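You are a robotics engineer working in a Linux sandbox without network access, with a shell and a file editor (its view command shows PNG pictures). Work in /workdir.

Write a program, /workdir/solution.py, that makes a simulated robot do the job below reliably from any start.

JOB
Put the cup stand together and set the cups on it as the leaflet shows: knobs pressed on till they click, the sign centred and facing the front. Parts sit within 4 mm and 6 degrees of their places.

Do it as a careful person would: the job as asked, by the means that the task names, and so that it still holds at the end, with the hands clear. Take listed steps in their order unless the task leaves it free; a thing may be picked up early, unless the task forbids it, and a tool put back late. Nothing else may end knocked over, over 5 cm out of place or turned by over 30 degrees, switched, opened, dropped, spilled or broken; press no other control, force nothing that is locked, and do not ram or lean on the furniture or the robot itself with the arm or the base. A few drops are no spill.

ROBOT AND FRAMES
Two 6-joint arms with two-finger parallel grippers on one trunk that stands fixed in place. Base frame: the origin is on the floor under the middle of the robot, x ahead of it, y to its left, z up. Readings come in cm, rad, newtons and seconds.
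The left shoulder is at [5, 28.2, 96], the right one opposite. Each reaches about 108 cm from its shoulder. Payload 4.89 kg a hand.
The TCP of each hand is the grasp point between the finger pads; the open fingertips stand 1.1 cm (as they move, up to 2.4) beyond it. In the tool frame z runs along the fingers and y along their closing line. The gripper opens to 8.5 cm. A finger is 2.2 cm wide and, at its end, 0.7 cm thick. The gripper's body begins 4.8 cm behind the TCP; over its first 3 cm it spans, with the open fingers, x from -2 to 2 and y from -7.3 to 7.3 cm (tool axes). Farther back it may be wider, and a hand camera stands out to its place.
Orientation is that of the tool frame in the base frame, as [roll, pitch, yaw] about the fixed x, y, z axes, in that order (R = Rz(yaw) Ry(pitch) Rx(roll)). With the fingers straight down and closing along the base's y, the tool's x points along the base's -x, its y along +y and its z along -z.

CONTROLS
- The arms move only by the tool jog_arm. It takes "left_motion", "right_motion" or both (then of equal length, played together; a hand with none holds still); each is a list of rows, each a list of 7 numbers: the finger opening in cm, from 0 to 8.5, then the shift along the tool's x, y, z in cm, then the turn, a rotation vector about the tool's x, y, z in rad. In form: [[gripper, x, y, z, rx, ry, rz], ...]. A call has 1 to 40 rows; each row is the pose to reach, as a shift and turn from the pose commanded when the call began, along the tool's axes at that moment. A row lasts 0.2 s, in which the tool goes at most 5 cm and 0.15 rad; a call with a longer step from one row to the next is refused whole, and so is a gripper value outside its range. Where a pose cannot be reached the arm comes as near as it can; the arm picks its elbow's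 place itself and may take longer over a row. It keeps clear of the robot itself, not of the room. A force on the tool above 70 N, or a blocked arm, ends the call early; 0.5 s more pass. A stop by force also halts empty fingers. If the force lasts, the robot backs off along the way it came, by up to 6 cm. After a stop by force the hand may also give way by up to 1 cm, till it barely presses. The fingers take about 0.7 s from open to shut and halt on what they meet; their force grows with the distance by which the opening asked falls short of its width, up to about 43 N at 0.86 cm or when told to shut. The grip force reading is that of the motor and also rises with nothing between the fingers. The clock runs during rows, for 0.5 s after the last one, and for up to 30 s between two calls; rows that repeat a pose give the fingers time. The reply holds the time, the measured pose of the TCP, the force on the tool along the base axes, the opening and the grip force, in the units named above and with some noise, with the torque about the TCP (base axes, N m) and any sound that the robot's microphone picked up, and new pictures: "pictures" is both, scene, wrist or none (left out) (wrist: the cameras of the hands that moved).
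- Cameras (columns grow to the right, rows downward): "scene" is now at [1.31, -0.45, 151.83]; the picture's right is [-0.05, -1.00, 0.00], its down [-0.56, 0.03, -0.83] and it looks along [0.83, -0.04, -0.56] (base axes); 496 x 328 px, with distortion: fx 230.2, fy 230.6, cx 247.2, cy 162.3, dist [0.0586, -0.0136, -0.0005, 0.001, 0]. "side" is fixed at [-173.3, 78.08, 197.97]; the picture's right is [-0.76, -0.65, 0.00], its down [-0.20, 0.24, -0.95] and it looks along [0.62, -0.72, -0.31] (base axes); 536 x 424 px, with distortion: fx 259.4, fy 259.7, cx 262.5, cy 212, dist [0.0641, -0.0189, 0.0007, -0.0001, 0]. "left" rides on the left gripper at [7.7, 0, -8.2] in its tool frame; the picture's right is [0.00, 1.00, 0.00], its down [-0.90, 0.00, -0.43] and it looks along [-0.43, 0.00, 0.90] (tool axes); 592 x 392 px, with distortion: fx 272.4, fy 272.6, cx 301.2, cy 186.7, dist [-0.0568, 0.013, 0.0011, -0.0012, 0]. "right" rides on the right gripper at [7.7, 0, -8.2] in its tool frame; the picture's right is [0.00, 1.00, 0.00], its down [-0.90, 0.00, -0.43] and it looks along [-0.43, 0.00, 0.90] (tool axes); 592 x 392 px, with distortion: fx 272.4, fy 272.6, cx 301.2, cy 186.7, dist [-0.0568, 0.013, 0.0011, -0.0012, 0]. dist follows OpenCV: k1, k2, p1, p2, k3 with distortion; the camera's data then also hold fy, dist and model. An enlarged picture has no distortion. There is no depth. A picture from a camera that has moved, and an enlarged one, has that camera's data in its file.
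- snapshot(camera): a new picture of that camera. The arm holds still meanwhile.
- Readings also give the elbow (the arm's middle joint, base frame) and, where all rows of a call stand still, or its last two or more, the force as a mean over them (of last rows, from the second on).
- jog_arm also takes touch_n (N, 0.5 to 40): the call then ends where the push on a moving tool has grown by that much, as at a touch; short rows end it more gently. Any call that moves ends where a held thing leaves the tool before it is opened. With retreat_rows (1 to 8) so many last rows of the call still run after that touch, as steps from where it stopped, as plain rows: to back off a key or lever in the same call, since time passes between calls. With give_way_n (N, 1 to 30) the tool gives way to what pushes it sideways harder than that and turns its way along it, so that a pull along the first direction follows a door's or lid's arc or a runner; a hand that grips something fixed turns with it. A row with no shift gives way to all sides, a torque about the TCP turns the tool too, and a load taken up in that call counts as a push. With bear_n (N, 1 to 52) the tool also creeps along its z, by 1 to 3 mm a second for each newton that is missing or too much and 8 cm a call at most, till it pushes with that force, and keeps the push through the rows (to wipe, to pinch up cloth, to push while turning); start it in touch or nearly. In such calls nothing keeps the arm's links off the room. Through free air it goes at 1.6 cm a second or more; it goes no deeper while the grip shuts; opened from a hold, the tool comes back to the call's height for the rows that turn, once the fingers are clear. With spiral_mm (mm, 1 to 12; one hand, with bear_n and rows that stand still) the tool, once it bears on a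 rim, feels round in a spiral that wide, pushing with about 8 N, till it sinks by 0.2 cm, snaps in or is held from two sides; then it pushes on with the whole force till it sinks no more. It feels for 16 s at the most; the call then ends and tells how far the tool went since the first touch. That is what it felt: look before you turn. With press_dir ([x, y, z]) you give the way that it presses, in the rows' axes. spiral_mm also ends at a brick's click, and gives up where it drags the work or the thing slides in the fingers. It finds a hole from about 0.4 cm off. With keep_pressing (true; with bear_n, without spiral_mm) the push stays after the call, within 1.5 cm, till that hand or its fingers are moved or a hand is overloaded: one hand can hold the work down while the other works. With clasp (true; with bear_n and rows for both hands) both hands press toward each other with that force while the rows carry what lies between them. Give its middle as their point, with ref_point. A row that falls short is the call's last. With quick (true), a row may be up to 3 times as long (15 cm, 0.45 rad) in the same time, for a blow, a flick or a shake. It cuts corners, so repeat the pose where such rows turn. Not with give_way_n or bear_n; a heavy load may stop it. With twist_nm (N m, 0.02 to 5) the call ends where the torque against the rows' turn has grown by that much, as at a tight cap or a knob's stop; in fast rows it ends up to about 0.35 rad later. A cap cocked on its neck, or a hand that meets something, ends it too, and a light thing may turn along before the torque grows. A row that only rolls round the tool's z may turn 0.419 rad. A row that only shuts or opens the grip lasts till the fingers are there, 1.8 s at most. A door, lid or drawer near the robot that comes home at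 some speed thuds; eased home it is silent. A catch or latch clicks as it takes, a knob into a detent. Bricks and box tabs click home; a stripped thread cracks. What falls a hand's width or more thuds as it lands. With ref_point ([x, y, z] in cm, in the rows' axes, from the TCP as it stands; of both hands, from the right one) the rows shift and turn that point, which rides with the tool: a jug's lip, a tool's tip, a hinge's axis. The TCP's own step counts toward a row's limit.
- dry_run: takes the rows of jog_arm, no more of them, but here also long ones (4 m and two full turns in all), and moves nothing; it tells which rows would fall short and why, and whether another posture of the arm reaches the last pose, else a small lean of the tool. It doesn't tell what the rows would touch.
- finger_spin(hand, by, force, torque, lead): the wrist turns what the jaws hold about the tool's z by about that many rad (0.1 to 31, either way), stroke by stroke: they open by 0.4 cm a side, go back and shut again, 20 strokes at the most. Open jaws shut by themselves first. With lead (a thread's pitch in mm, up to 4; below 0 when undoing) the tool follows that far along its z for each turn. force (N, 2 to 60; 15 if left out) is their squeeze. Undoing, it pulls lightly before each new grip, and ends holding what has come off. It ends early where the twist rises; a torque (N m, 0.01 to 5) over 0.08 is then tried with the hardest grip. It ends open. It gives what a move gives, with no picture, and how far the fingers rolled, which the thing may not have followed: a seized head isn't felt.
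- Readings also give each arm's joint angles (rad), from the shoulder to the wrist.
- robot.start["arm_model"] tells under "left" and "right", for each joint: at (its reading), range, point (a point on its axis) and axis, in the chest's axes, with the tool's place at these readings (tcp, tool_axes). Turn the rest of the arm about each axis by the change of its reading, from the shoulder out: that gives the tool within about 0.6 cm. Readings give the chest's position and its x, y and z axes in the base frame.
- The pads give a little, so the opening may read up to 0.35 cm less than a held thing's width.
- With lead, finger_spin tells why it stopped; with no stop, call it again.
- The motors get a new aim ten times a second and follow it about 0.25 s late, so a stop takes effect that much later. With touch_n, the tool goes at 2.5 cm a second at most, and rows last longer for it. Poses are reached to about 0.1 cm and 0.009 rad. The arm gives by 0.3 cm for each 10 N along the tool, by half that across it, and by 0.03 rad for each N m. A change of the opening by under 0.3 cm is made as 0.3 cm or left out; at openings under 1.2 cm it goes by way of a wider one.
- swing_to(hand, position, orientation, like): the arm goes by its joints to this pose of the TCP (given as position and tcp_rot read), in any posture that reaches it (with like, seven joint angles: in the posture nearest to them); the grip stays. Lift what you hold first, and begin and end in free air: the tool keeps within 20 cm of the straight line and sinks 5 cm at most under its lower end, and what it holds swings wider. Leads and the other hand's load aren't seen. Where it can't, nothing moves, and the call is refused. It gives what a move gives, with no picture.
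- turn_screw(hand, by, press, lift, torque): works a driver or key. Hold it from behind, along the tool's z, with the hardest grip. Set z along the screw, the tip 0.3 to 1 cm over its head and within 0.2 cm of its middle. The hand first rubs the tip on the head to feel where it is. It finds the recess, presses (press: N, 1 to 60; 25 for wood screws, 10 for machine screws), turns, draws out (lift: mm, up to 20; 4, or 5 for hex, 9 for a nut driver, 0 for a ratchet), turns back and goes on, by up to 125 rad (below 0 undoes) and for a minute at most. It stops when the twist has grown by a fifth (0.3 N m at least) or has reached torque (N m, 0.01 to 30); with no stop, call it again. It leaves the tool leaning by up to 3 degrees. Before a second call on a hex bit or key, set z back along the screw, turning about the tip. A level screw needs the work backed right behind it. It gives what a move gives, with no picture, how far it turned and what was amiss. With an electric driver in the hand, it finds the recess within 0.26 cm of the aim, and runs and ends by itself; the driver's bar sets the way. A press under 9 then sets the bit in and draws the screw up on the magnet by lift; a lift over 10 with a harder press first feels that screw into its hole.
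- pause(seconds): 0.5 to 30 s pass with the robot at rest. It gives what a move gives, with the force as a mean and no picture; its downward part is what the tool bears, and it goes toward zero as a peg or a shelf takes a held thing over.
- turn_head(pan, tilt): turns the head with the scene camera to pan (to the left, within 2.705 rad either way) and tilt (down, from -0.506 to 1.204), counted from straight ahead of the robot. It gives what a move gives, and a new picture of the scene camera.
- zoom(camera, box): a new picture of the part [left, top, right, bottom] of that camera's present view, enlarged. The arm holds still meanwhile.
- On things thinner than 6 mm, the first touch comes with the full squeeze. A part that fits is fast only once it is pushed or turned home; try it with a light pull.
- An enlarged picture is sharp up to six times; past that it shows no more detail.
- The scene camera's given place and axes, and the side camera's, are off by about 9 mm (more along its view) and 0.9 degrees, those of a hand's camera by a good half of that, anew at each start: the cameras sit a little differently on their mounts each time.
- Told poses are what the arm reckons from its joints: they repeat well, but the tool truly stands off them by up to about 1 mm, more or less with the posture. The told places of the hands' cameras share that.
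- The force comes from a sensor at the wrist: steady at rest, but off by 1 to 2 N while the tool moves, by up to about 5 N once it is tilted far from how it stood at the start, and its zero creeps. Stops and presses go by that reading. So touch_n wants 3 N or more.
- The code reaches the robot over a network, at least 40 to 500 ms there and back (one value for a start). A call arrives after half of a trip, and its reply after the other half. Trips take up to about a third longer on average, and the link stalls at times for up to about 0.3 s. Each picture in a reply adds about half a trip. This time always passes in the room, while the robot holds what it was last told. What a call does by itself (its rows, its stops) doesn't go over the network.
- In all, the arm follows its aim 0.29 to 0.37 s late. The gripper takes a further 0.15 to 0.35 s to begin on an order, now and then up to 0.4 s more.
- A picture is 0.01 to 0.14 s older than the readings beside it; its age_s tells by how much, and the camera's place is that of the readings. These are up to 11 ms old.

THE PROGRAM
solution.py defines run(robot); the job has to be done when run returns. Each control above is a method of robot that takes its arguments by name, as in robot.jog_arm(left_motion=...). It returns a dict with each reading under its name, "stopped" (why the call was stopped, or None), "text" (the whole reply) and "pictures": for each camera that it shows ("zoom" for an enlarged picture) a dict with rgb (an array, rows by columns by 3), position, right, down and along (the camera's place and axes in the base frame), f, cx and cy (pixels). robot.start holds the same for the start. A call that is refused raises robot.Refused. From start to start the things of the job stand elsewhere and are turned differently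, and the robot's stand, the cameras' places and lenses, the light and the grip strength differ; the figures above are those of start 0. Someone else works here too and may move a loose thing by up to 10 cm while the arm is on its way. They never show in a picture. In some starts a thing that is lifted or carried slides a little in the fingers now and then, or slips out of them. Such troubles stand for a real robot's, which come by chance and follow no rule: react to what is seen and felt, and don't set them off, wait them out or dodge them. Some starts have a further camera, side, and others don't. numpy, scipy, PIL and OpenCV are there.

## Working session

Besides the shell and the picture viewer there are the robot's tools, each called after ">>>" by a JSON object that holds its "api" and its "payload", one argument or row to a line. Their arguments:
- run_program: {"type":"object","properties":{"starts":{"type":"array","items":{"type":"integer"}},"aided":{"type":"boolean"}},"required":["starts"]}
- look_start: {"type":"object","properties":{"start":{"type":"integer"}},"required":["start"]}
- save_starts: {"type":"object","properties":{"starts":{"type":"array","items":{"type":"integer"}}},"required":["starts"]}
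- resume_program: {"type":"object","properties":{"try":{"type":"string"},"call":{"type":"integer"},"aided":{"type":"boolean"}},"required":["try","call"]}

Start 0 reads:
t: 0.0
left_position: [64.98, 24.26, 100.91]
left_tcp_rot: [-3.142, 0.0, -3.141]
left_wrist_force: [0.0, 0.0, 0.0]
left_wrist_torque: [0.0, 0.0, 0.0]
left_opening: 8.51
left_grasp_force: 0.2
left_joint angles: [0.073, 0.302, 0.0, 1.566, 1.868, 1.571, 0.073]
left_elbow: [18.51, 40.42, 136.61]
right_position: [55.26, -39.3, 103.01]
right_tcp_rot: [-3.141, 0.0, -3.142]
right_wrist_force: [0.0, 0.0, 0.0]
right_wrist_torque: [0.0, 0.0, 0.0]
right_opening: 8.51
right_grasp_force: 0.1
right_joint angles: [-0.22, -0.002, 0.0, 1.862, 1.862, 1.571, -0.22]
right_elbow: [6.1, -41.3, 138.49]
chest position: [0.01, -0.01, 95.99]
chest axes: [[1.0, 0.0, 0.0], [0.0, 1.0, 0.0], [0.0, 0.0, 1.0]]
head pan, tilt: [-0.045, 0.593]
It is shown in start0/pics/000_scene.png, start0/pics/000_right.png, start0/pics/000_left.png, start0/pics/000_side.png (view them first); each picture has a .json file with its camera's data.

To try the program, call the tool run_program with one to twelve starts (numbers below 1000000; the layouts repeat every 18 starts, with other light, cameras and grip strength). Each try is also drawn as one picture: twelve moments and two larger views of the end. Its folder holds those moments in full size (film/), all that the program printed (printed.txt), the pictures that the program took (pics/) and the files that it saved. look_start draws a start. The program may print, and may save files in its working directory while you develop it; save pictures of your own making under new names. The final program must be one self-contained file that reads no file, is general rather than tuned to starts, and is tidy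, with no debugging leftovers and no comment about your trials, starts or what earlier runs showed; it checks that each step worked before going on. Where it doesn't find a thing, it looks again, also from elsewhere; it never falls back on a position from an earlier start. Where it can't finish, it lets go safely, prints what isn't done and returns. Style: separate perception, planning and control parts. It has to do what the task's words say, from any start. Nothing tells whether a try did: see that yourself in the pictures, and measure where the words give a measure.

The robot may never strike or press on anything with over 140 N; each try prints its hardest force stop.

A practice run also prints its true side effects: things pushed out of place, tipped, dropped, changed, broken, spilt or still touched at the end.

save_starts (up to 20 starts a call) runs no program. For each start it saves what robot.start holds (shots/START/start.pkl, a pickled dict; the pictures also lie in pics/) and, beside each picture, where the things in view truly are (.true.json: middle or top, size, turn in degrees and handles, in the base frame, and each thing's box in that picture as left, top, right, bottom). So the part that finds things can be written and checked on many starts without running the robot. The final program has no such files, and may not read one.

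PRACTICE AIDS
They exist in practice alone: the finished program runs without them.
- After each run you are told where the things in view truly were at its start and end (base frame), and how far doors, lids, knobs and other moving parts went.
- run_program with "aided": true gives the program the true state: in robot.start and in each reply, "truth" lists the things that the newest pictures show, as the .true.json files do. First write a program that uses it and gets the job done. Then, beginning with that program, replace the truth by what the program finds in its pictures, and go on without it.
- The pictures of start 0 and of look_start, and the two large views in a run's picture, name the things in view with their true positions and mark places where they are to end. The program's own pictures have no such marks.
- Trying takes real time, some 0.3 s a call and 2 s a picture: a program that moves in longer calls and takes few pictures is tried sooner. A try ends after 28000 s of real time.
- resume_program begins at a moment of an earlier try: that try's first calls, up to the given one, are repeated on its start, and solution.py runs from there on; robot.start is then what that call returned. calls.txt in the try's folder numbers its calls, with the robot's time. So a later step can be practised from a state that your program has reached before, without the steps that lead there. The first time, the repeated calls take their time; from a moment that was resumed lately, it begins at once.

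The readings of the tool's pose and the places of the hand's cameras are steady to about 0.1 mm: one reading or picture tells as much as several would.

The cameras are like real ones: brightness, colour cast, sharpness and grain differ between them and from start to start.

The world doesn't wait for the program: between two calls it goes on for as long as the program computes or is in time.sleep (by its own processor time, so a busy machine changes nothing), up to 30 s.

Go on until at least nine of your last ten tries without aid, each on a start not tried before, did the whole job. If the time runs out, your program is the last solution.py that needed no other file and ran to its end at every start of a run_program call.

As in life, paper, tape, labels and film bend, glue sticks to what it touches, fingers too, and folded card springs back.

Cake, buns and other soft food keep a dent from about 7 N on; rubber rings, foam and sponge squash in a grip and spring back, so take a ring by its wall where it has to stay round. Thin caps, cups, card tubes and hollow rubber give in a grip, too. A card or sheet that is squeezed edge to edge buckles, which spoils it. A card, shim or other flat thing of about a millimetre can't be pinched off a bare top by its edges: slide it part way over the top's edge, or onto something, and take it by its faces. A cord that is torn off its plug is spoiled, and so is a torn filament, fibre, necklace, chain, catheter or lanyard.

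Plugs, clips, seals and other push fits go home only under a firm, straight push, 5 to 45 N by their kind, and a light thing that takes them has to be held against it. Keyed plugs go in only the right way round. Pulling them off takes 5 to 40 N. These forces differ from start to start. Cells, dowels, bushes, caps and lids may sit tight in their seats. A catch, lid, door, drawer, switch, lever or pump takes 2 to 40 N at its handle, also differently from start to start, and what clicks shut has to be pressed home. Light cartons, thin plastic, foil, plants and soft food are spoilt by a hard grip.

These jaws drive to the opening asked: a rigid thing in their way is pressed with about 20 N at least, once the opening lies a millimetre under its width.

```bash
cd /workdir; ls -laR . | head -50; cat start0/pics/*.json; nproc; free -g
```

```text
.:
total 16
drwxr-xr-x  4 agent agent 4096 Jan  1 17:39 .
drwxr-xr-x 22 root  root  4096 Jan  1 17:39 ..
drwxr-xr-x  2 agent agent 4096 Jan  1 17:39 pics
drwxr-xr-x  3 agent agent 4096 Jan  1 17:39 start0

./pics:
total 8
drwxr-xr-x 2 agent agent 4096 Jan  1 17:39 .
drwxr-xr-x 4 agent agent 4096 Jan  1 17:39 ..

./start0:
total 12
drwxr-xr-x 3 agent agent 4096 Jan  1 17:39 .
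drwxr-xr-x 4 agent agent 4096 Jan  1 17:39 ..
drwxr-xr-x 2 agent agent 4096 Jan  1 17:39 pics

./start0/pics:
total 1168
drwxr-xr-x 2 agent agent   4096 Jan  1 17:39 .
drwxr-xr-x 3 agent agent   4096 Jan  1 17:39 ..
-rw-r--r-- 1 agent agent    271 Jan  1  1970 000_left.json
-rw-r--r-- 1 agent agent 303236 Jan  1  1970 000_left.png
-rw-r--r-- 1 agent agent    270 Jan  1  1970 000_right.json
-rw-r--r-- 1 agent agent 269117 Jan  1  1970 000_right.png
-rw-r--r-- 1 agent agent    273 Jan  1  1970 000_scene.json
-rw-r--r-- 1 agent agent 206345 Jan  1  1970 000_scene.png
-rw-r--r-- 1 agent agent    276 Jan  1  1970 000_side.json
-rw-r--r-- 1 agent agent 381823 Jan  1  1970 000_side.png
{"position": [57.37, 24.3, 109.06], "right": [-0.0001, 1.0, 0.0014], "down": [0.9032, -0.0005, 0.4293], "along": [0.4293, 0.0013, -0.9032], "f": 272.4, "cx": 301.2, "cy": 186.7, "fy": 272.6, "dist": [-0.0568, 0.013, 0.0011, -0.0012, 0], "model": "radial", "age_s": 0.041}{"position": [47.57, -39.31, 111.22], "right": [0.0011, 1.0, 0.0013], "down": [0.9033, -0.0015, 0.429], "along": [0.429, 0.0006, -0.9033], "f": 272.4, "cx": 301.2, "cy": 186.7, "fy": 272.6, "dist": [-0.0568, 0.013, 0.0011, -0.0012, 0], "model": "radial", "age_s": 0.043}{"position": [1.31, -0.45, 151.83], "right": [-0.0459, -0.9989, 0.0], "down": [-0.5579, 0.0256, -0.8295], "along": [0.8286, -0.038, -0.5585], "f": 230.2, "cx": 247.2, "cy": 162.3, "fy": 230.6, "dist": [0.0586, -0.0136, -0.0005, 0.001, 0], "model": "radial", "age_s": 0.041}{"position": [-173.3, 78.08, 197.97], "right": [-0.7618, -0.6478, 0.0], "down": [-0.202, 0.2376, -0.9501], "along": [0.6155, -0.7238, -0.3119], "f": 259.4, "cx": 262.5, "cy": 212.0, "fy": 259.7, "dist": [0.0641, -0.0189, 0.0007, -0.0001, 0], "model": "radial", "age_s": 0.068}2
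               total        used        free      shared  buff/cache   available
Mem:               3           0           3           0           0           3
Swap:              0           0           0
```

View /workdir/start0/pics/000_scene.png

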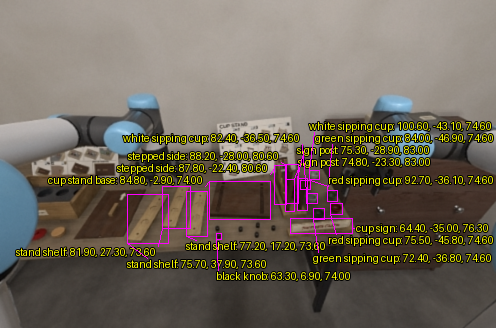

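View /workdir/start0/pics/000_right.png

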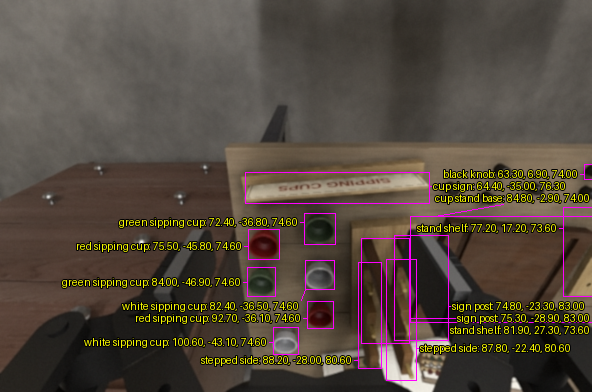

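View /workdir/start0/pics/000_left.png

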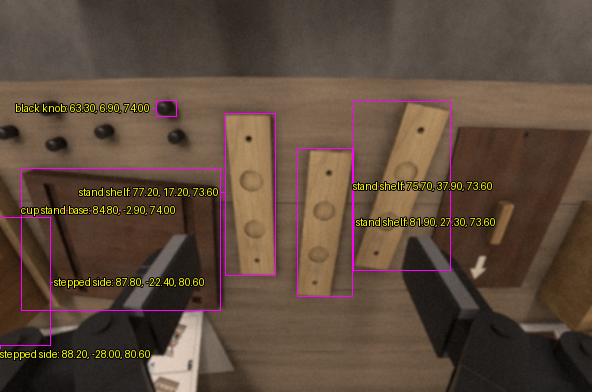

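View /workdir/start0/pics/000_side.png

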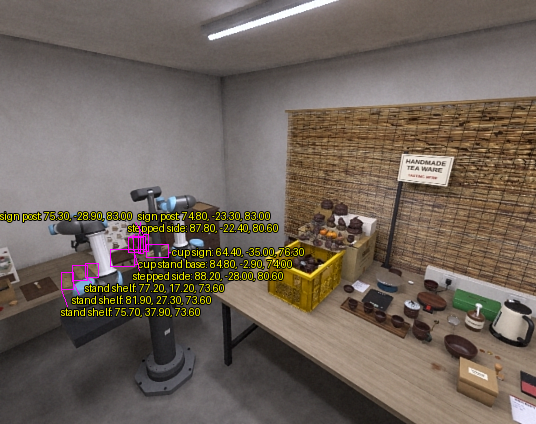

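>>> {"api": "save_starts", "payload": {
  "starts": [0,1,2,3,4,5,6,7,8,9,10,11,12,13,14,15,16,17]
}}

```text
shots/0: start.pkl, pics/000_scene.true.json, pics/000_right.true.json, pics/000_left.true.json, pics/000_side.true.json
shots/1: start.pkl, pics/000_scene.true.json, pics/000_right.true.json, pics/000_left.true.json, pics/000_side.true.json
shots/2: start.pkl, pics/000_scene.true.json, pics/000_right.true.json, pics/000_left.true.json, pics/000_side.true.json
shots/3: start.pkl, pics/000_scene.true.json, pics/000_right.true.json, pics/000_left.true.json, pics/000_side.true.json
shots/4: start.pkl, pics/000_scene.true.json, pics/000_right.true.json, pics/000_left.true.json, pics/000_side.true.json
shots/5: start.pkl, pics/000_scene.true.json, pics/000_right.true.json, pics/000_left.true.json, pics/000_side.true.json
shots/6: start.pkl, pics/000_scene.true.json, pics/000_right.true.json, pics/000_left.true.json, pics/000_side.true.json
shots/7: start.pkl, pics/000_scene.true.json, pics/000_right.true.json, pics/000_left.true.json, pics/000_side.true.json
shots/8: start.pkl, pics/000_scene.true.json, pics/000_right.true.json, pics/000_left.true.json, pics/000_side.true.json
shots/9: start.pkl, pics/000_scene.true.json, pics/000_right.true.json, pics/000_left.true.json, pics/000_side.true.json
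shots/10: start.pkl, pics/000_scene.true.json, pics/000_right.true.json, pics/000_left.true.json, pics/000_side.true.json
shots/11: start.pkl, pics/000_scene.true.json, pics/000_right.true.json, pics/000_left.true.json, pics/000_side.true.json
shots/12: start.pkl, pics/000_scene.true.json, pics/000_right.true.json, pics/000_left.true.json, pics/000_side.true.json
shots/13: start.pkl, pics/000_scene.true.json, pics/000_right.true.json, pics/000_left.true.json, pics/000_side.true.json
shots/14: start.pkl, pics/000_scene.true.json, pics/000_right.true.json, pics/000_left.true.json, pics/000_side.true.json
shots/15: start.pkl, pics/000_scene.true.json, pics/000_right.true.json, pics/000_left.true.json, pics/000_side.true.json
shots/16: start.pkl, pics/000_scene.true.json, pics/000_right.true.json, pics/000_left.true.json, pics/000_side.true.json
shots/17: start.pkl, pics/000_scene.true.json, pics/000_right.true.json, pics/000_left.true.json, pics/000_side.true.json
```

```bash
cd /workdir; cat > solution.py <<'EOF'
import numpy as np
def run(robot):
    print({k:(v if k not in('pictures',) else list(v)) for k,v in robot.start.items()})
    r=robot.zoom(camera="scene", box=[205,105,305,175])
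    print(r['text'])
    r=robot.zoom(camera="scene", box=[200,150,360,260])
    r=robot.zoom(camera="scene", box=[110,160,270,270])
    r=robot.zoom(camera="scene", box=[20,135,130,205])
EOF
python3 -c "import cv2,scipy,numpy,sys;print(cv2.__version__,scipy.__version__,numpy.__version__,sys.version)"; pip list 2>/dev/null
```

```text
4.12.0 1.16.1 2.3.5 3.13.15 (main, Aug  5 2026, 12:25:43) [GCC 15.3.0]
```

>>> {"api": "run_program", "payload": {
  "starts": [0],
  "aided": true
}}

```text
start 0: the program ran to its end; ended at 1 s after 4 calls; force stops 0; side effects: none; picture: runs/002_start0/film.png
truly, at the start (base frame, cm): cup stand base middle [84.8, -2.9, 74.0], turned -96.0 degrees; stepped side middle [87.8, -22.4, 80.6], turned -86.0 degrees; sign post middle [74.8, -23.3, 83.0], turned -86.0 degrees; stepped side middle [88.2, -28.0, 80.6], turned -86.0 degrees; sign post middle [75.3, -28.9, 83.0], turned -86.0 degrees; stand shelf middle [77.2, 17.2, 73.6], turned -1.0 degrees; green sipping cup middle [72.4, -36.8, 74.6], turned -6.0 degrees; green sipping cup middle [84.0, -46.9, 74.6], turned -179.0 degrees; stand shelf middle [81.9, 27.3, 73.6], turned -4.0 degrees; white sipping cup middle [82.4, -36.5, 74.6], turned -169.0 degrees; white sipping cup middle [100.6, -43.1, 74.6], turned -2.0 degrees; stand shelf middle [75.7, 37.9, 73.6], turned -10.0 degrees; red sipping cup middle [92.7, -36.1, 74.6], turned -179.0 degrees; red sipping cup middle [75.5, -45.8, 74.6], turned 163.0 degrees; cup sign middle [64.4, -35.0, 76.3], turned -85.0 degrees; black knob middle [63.3, 6.9, 74.0], turned -104.0 degrees
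truly, at the end (base frame, cm): cup stand base middle [84.8, -2.9, 74.0], turned -96.0 degrees; stepped side middle [87.8, -22.4, 80.6], turned -86.0 degrees; sign post middle [74.8, -23.3, 83.0], turned -86.0 degrees; stepped side middle [88.2, -28.0, 80.6], turned -86.0 degrees; sign post middle [75.3, -28.9, 83.0], turned -86.0 degrees; stand shelf middle [77.2, 17.2, 73.6], turned -1.0 degrees; green sipping cup middle [72.4, -36.8, 74.6], turned -6.0 degrees; green sipping cup middle [84.0, -46.9, 74.6], turned -179.0 degrees; stand shelf middle [81.9, 27.3, 73.6], turned -4.0 degrees; white sipping cup middle [82.4, -36.5, 74.6], turned -169.0 degrees; white sipping cup middle [100.6, -43.1, 74.6], turned -2.0 degrees; stand shelf middle [75.7, 37.9, 73.6], turned -10.0 degrees; red sipping cup middle [92.7, -36.1, 74.6], turned -179.0 degrees; red sipping cup middle [75.5, -45.8, 74.6], turned 163.0 degrees; cup sign middle [64.4, -35.0, 76.3], turned -85.0 degrees; black knob middle [63.3, 6.9, 74.0], turned -104.0 degrees
82.4, -36.5, 74.6], 'size': [5.0, 4.9, 3.2], 'yaw': -169.0, 'tilt': 0, 'foot_top_z': [73.0, 76.2]}, {'name': 'white sipping cup', 'centre': [100.6, -43.1, 74.6], 'size': [5.0, 4.9, 3.2], 'yaw': -2.0, 'tilt': 0, 'foot_top_z': [73.0, 76.2]}, {'name': 'stand shelf', 'centre': [75.7, 37.9, 73.6], 'size': [26.0, 5.6, 1.2], 'yaw': -10.0, 'tilt': 0, 'foot_top_z': [73.0, 74.2]}, {'name': 'red sipping cup', 'centre': [92.7, -36.1, 74.6], 'size': [5.0, 4.9, 3.2], 'yaw': -179.0, 'tilt': 0, 'foot_top_z': [73.0, 76.2]}, {'name': 'red sipping cup', 'centre': [75.5, -45.8, 74.6], 'size': [5.0, 4.9, 3.2], 'yaw': 163.0, 'tilt': 0, 'foot_top_z': [73.0, 76.2]}, {'name': 'cup sign', 'centre': [64.4, -35.0, 76.3], 'size': [25.0, 0.5, 5.5], 'yaw': -85.0, 'tilt':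 0, 'foot_top_z': [73.6, 79.1]}, {'name': 'black knob', 'centre': [63.3, 6.9, 74.0], 'size': [1.8, 1.8, 2.0], 'yaw': -104.0, 'tilt': 0, 'foot_top_z': [73.0, 75.0]}], 'pictures': ['scene', 'right', 'left', 'side'], 'arm_model': {'left': {'at': [0.07243, 0.30159, 0.0, 1.56556, 1.86733, 1.57062, 0.07261], 'range': [[-2.96706, 2.96706], [-1.65806, 1.95477], [0.0, 0.0], [0.03491, 2.86234], [-1.15192, 4.76475], [-2.96706, 2.96706], [-3.05433, 3.05433]], 'point': [[6.0, 42.0, 0.0], [5.0, 28.24, 0.0], [5.0, 28.24, 0.0], [18.54, 40.39, 40.58], [55.93, 37.67, 29.13], [55.01, 25.01, 29.13], [64.99, 24.28, 19.13]], 'axis': [[0.0, 0.0, -1.0], [0.0724, 0.9974, 0.0], [0.0, 0.0, 0.0], [0.0724, 0.9974, 0.0], [-0.0724, -0.9974, 0.0], [0.9974, -0.0724, 0.0001], [-0.0001, 0.0002, 1.0]], 'slides': [False, False, False, False, False, False, False], 'tcp': [64.99, 24.28, 4.93], 'tool_axes': [[-1.0, -0.0002, -0.0001], [-0.0002, 1.0, -0.0002], [0.0001, -0.0002, -1.0]]}, 'right': {'at': [-0.22026, -0.00105, 0.0, 1.86296, 1.86139, 1.57097, -0.21974], 'range': [[-2.96706, 2.96706], [-1.65806, 1.95477], [0.0, 0.0], [0.03491, 2.86234], [-1.15192, 4.76475], [-2.96706, 2.96706], [-3.05433, 3.05433]], 'point': [[6.0, -42.0, 0.0], [9.02, -28.53, 0.0], [9.02, -28.53, 0.0], [6.11, -41.31, 42.5], [42.75, -49.51, 31.25], [45.53, -37.12, 31.25], [55.28, -39.31, 21.25]], 'axis': [[0.0, 0.0, 1.0], [0.2185, 0.9758, 0.0], [0.0, 0.0, 0.0], [0.2185, 0.9758, 0.0], [-0.2185, -0.9758, 0.0], [-0.9758, 0.2185, 0.0004], [-0.0004, -0.0001, -1.0]], 'slides': [False, False, False, False, False, False, False], 'tcp': [55.27, -39.31, 7.04], 'tool_axes': [[-1.0, 0.0006, 0.0004], [0.0006, 1.0, -0.0001], [-0.0004, -0.0001, -1.0]]}}}
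4.66 times; it has an f, cx and cy of its own
```

```bash
cd /workdir; ls -R runs/002_start0; cat runs/002_start0/calls.txt; head -c 2500 runs/002_start0/printed.txt; echo; cat shots/0/pics/000_scene.true.json; cat runs/002_start0/pics/001*.json
```

```text
runs/002_start0:
calls.txt
film
film.png
pics
printed.txt
solution.py

runs/002_start0/film:
00_0s.png
01_0s.png
02_0s.png
03_0s.png
04_0s.png
05_0s.png
06_1s.png
07_1s.png
08_1s.png
09_1s.png
10_1s.png
11_1s.png

runs/002_start0/pics:
000_left.json
000_left.png
000_right.json
000_right.png
000_scene.json
000_scene.png
000_side.json
000_side.png
001_zoom.json
001_zoom.png
002_zoom.json
002_zoom.png
003_zoom.json
003_zoom.png
004_zoom.json
004_zoom.png
1 0.1 s zoom
2 0.2 s zoom
3 0.4 s zoom
4 0.6 s zoom
{'stopped': None, 'text': 't: 0.0\nleft_position: [64.98, 24.26, 100.91]\nleft_tcp_rot: [-3.142, 0.0, -3.141]\nleft_wrist_force: [0.0, 0.0, 0.0]\nleft_wrist_torque: [0.0, 0.0, 0.0]\nleft_opening: 8.51\nleft_grasp_force: 0.2\nleft_joint angles: [0.073, 0.302, 0.0, 1.566, 1.868, 1.571, 0.073]\nleft_elbow: [18.51, 40.42, 136.61]\nright_position: [55.26, -39.3, 103.01]\nright_tcp_rot: [-3.141, 0.0, -3.142]\nright_wrist_force: [0.0, 0.0, 0.0]\nright_wrist_torque: [0.0, 0.0, 0.0]\nright_opening: 8.51\nright_grasp_force: 0.1\nright_joint angles: [-0.22, -0.002, 0.0, 1.862, 1.862, 1.571, -0.22]\nright_elbow: [6.1, -41.3, 138.49]\nchest position: [0.01, -0.01, 95.99]\nchest axes: [[1.0, 0.0, 0.0], [0.0, 1.0, 0.0], [0.0, 0.0, 1.0]]\nhead pan, tilt: [-0.045, 0.593]', 't': 0.0, 'left_position': [64.98, 24.26, 100.91], 'left_tcp_rot': [-3.142, 0.0, -3.141], 'left_wrist_force': [0.0, 0.0, 0.0], 'left_wrist_torque': [0.0, 0.0, 0.0], 'left_opening': 8.51, 'left_grasp_force': 0.2, 'left_joint angles': [0.073, 0.302, 0.0, 1.566, 1.868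, 1.571, 0.073], 'left_elbow': [18.51, 40.42, 136.61], 'right_position': [55.26, -39.3, 103.01], 'right_tcp_rot': [-3.141, 0.0, -3.142], 'right_wrist_force': [0.0, 0.0, 0.0], 'right_wrist_torque': [0.0, 0.0, 0.0], 'right_opening': 8.51, 'right_grasp_force': 0.1, 'right_joint angles': [-0.22, -0.002, 0.0, 1.862, 1.862, 1.571, -0.22], 'right_elbow': [6.1, -41.3, 138.49], 'chest position': [0.01, -0.01, 95.99], 'chest axes': [[1.0, 0.0, 0.0], [0.0, 1.0, 0.0], [0.0, 0.0, 1.0]], 'head pan, tilt': [-0.045, 0.593], 'truth': [{'name': 'cup stand base', 'centre': [84.8, -2.9, 74.0], 'size': [27.0, 23.5, 2.0], 'yaw': -96.0, 'tilt': 0, 'foot_top_z': [73.0, 75.0]}, {'name': 'stepped side', 'centre': [87.8, -22.4, 80.6], 'size': [1.6, 18.0, 12.2], 'yaw': -86.0, 'tilt': 0, 'foot_top_z': [74.5, 86.7]}, {'name': 'sign post', 'centre': [74.8, -23.3, 83.0], 'size': [1.6, 1.6, 19.0], 'yaw': -86.0, 'tilt': 0, 'foot_top_z': [73.5, 92.5]}, {'name': 'stepped side', 'centre': [88.2, -28.0, 80.6], 'size': [1.6, 18.0, 12.2], 'yaw': -86.0, 'tilt': 0, 'foot_top_z': [74.5, 86.7]}, {'name': 'sign post', 'centre': [75.3, -28.9, 83.0], 'size': [1.6, 1.6, 19.0], 'yaw': -86.0, 'tilt': 0, 'foot_top_z': [73.5, 92.5]}, {'name': 'stand shelf', 'centre': [77.2, 17.2, 73.6], 'size': [26.0, 5.6, 1.2], 'yaw': -1.0, 'tilt': 0, 'foot_top_z': [73.0, 74.2]}, {'name': 'green sipping cup', 'centre': [72.4, -36.8, 74.6], 'size': [5.0, 4.9, 3.2], 'yaw': -6.0, 'tilt': 0, 'foot_top_z': [73.0, 76
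{"time_s": 0.0, "things": [{"name": "cup stand base", "centre": [84.8, -2.9, 74.0], "size": [27.0, 23.5, 2.0], "yaw": -96.0, "tilt": 0, "foot_top_z": [73.0, 75.0], "box": [209, 181, 270, 219]}, {"name": "stepped side", "centre": [87.8, -22.4, 80.6], "size": [1.6, 18.0, 12.2], "yaw": -86.0, "tilt": 0, "foot_top_z": [74.5, 86.7], "box": [274, 165, 286, 204]}, {"name": "sign post", "centre": [74.8, -23.3, 83.0], "size": [1.6, 1.6, 19.0], "yaw": -86.0, "tilt": 0, "foot_top_z": [73.5, 92.5], "box": [285, 179, 294, 211]}, {"name": "stepped side", "centre": [88.2, -28.0, 80.6], "size": [1.6, 18.0, 12.2], "yaw": -86.0, "tilt": 0, "foot_top_z": [74.5, 86.7], "box": [285, 164, 298, 203]}, {"name": "sign post", "centre": [75.3, -28.9, 83.0], "size": [1.6, 1.6, 19.0], "yaw": -86.0, "tilt": 0, "foot_top_z": [73.5, 92.5], "box": [297, 178, 307, 210]}, {"name": "stand shelf", "centre": [77.2, 17.2, 73.6], "size": [26.0, 5.6, 1.2], "yaw": -1.0, "tilt": 0, "foot_top_z": [73.0, 74.2], "box": [186, 191, 207, 236]}, {"name": "green sipping cup", "centre": [72.4, -36.8, 74.6], "size": [5.0, 4.9, 3.2], "yaw": -6.0, "tilt": 0, "foot_top_z": [73.0, 76.2], "box": [313, 208, 324, 219]}, {"name": "green sipping cup", "centre": [84.0, -46.9, 74.6], "size": [5.0, 4.9, 3.2], "yaw": -179.0, "tilt": 0, "foot_top_z": [73.0, 76.2], "box": [327, 190, 337, 201]}, {"name": "stand shelf", "centre": [81.9, 27.3, 73.6], "size": [26.0, 5.6, 1.2], "yaw": -4.0, "tilt": 0, "foot_top_z": [73.0, 74.2], "box": [162, 186, 190, 228]}, {"name": "white sipping cup", "centre": [82.4, -36.5, 74.6], "size": [5.0, 4.9, 3.2], "yaw": -169.0, "tilt": 0, "foot_top_z": [73.0, 76.2], "box": [306, 193, 317, 203]}, {"name": "white sipping cup", "centre": [100.6, -43.1, 74.6], "size": [5.0, 4.9, 3.2], "yaw": -2.0, "tilt": 0, "foot_top_z":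 [73.0, 76.2], "box": [309, 170, 319, 179]}, {"name": "stand shelf", "centre": [75.7, 37.9, 73.6], "size": [26.0, 5.6, 1.2], "yaw": -10.0, "tilt": 0, "foot_top_z": [73.0, 74.2], "box": [127, 194, 168, 243]}, {"name": "red sipping cup", "centre": [92.7, -36.1, 74.6], "size": [5.0, 4.9, 3.2], "yaw": -179.0, "tilt": 0, "foot_top_z": [73.0, 76.2], "box": [300, 180, 310, 189]}, {"name": "red sipping cup", "centre": [75.5, -45.8, 74.6], "size": [5.0, 4.9, 3.2], "yaw": 163.0, "tilt": 0, "foot_top_z": [73.0, 76.2], "box": [330, 203, 342, 214]}, {"name": "cup sign", "centre": [64.4, -35.0, 76.3], "size": [25.0, 0.5, 5.5], "yaw": -85.0, "tilt": 0, "foot_top_z": [73.6, 79.1], "box": [290, 218, 352, 233]}, {"name": "black knob", "centre": [63.3, 6.9, 74.0], "size": [1.8, 1.8, 2.0], "yaw": -104.0, "tilt": 0, "foot_top_z": [73.0, 75.0], "box": [216, 233, 221, 239]}]}{"position": [1.31, -0.45, 151.83], "right": [-0.0459, -0.9989, 0.0], "down": [-0.5579, 0.0256, -0.8295], "along": [0.8286, -0.038, -0.5585], "f": 1072.8, "cx": 211.9, "cy": 265.2, "age_s": 0.031}
```

View /workdir/runs/002_start0/film.png

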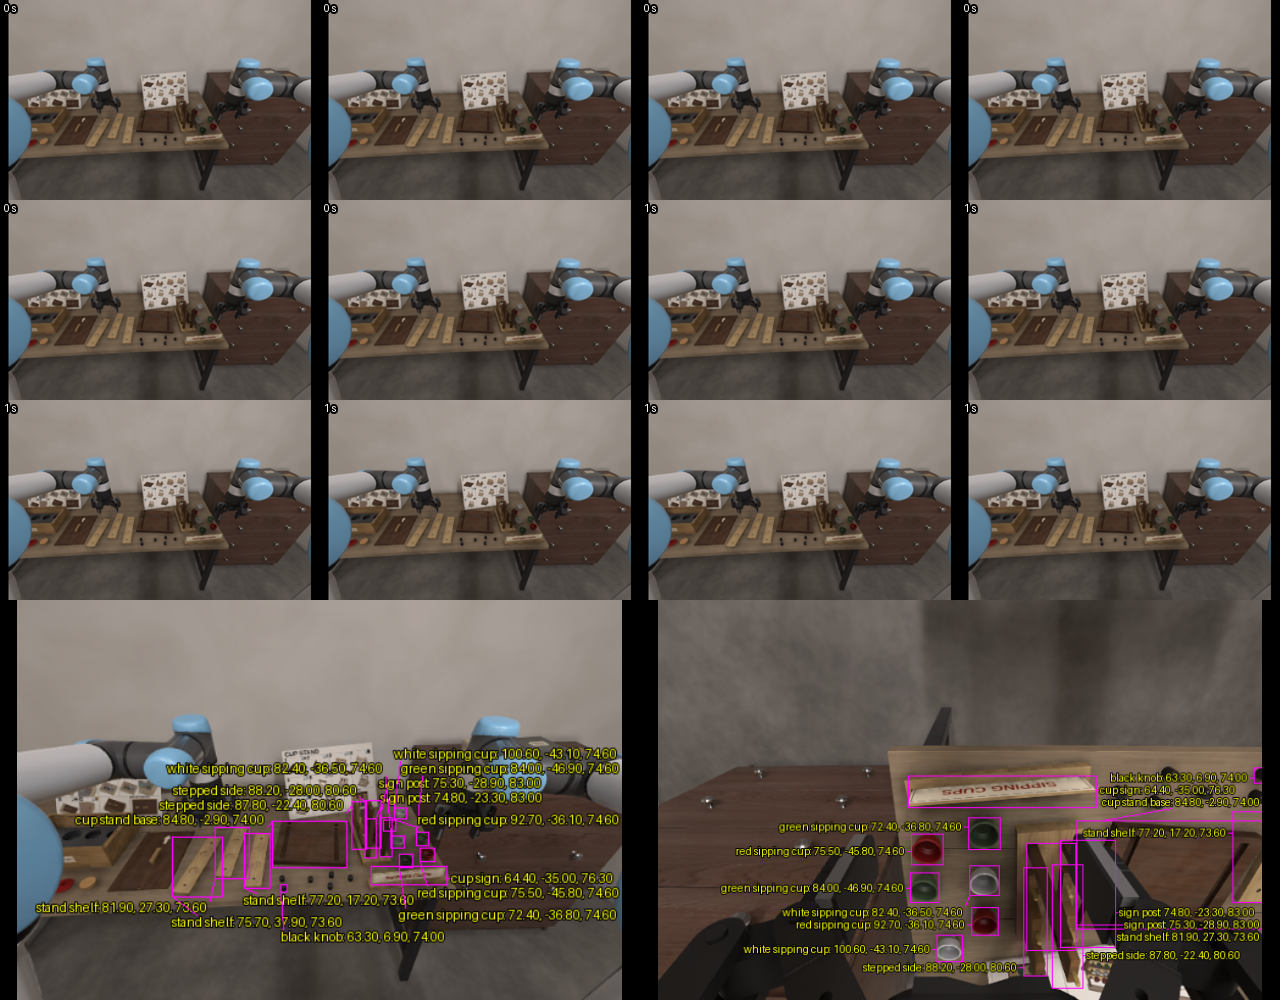

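```bash
cd /workdir; python3 -c "
from PIL import Image
ims=[Image.open(f'runs/002_start0/pics/00{i}_zoom.png') for i in (1,2,3,4)]
print([i.size for i in ims])
W=Image.new('RGB',(2000,1400))
for k,i in enumerate(ims):
    W.paste(i.resize((i.width*2,i.height*2),Image.LANCZOS),((k%2)*1000,(k//2)*700))
W.save('/tmp/v.png')
"
```

```text
[(496, 324), (496, 324), (496, 324), (496, 324)]
```

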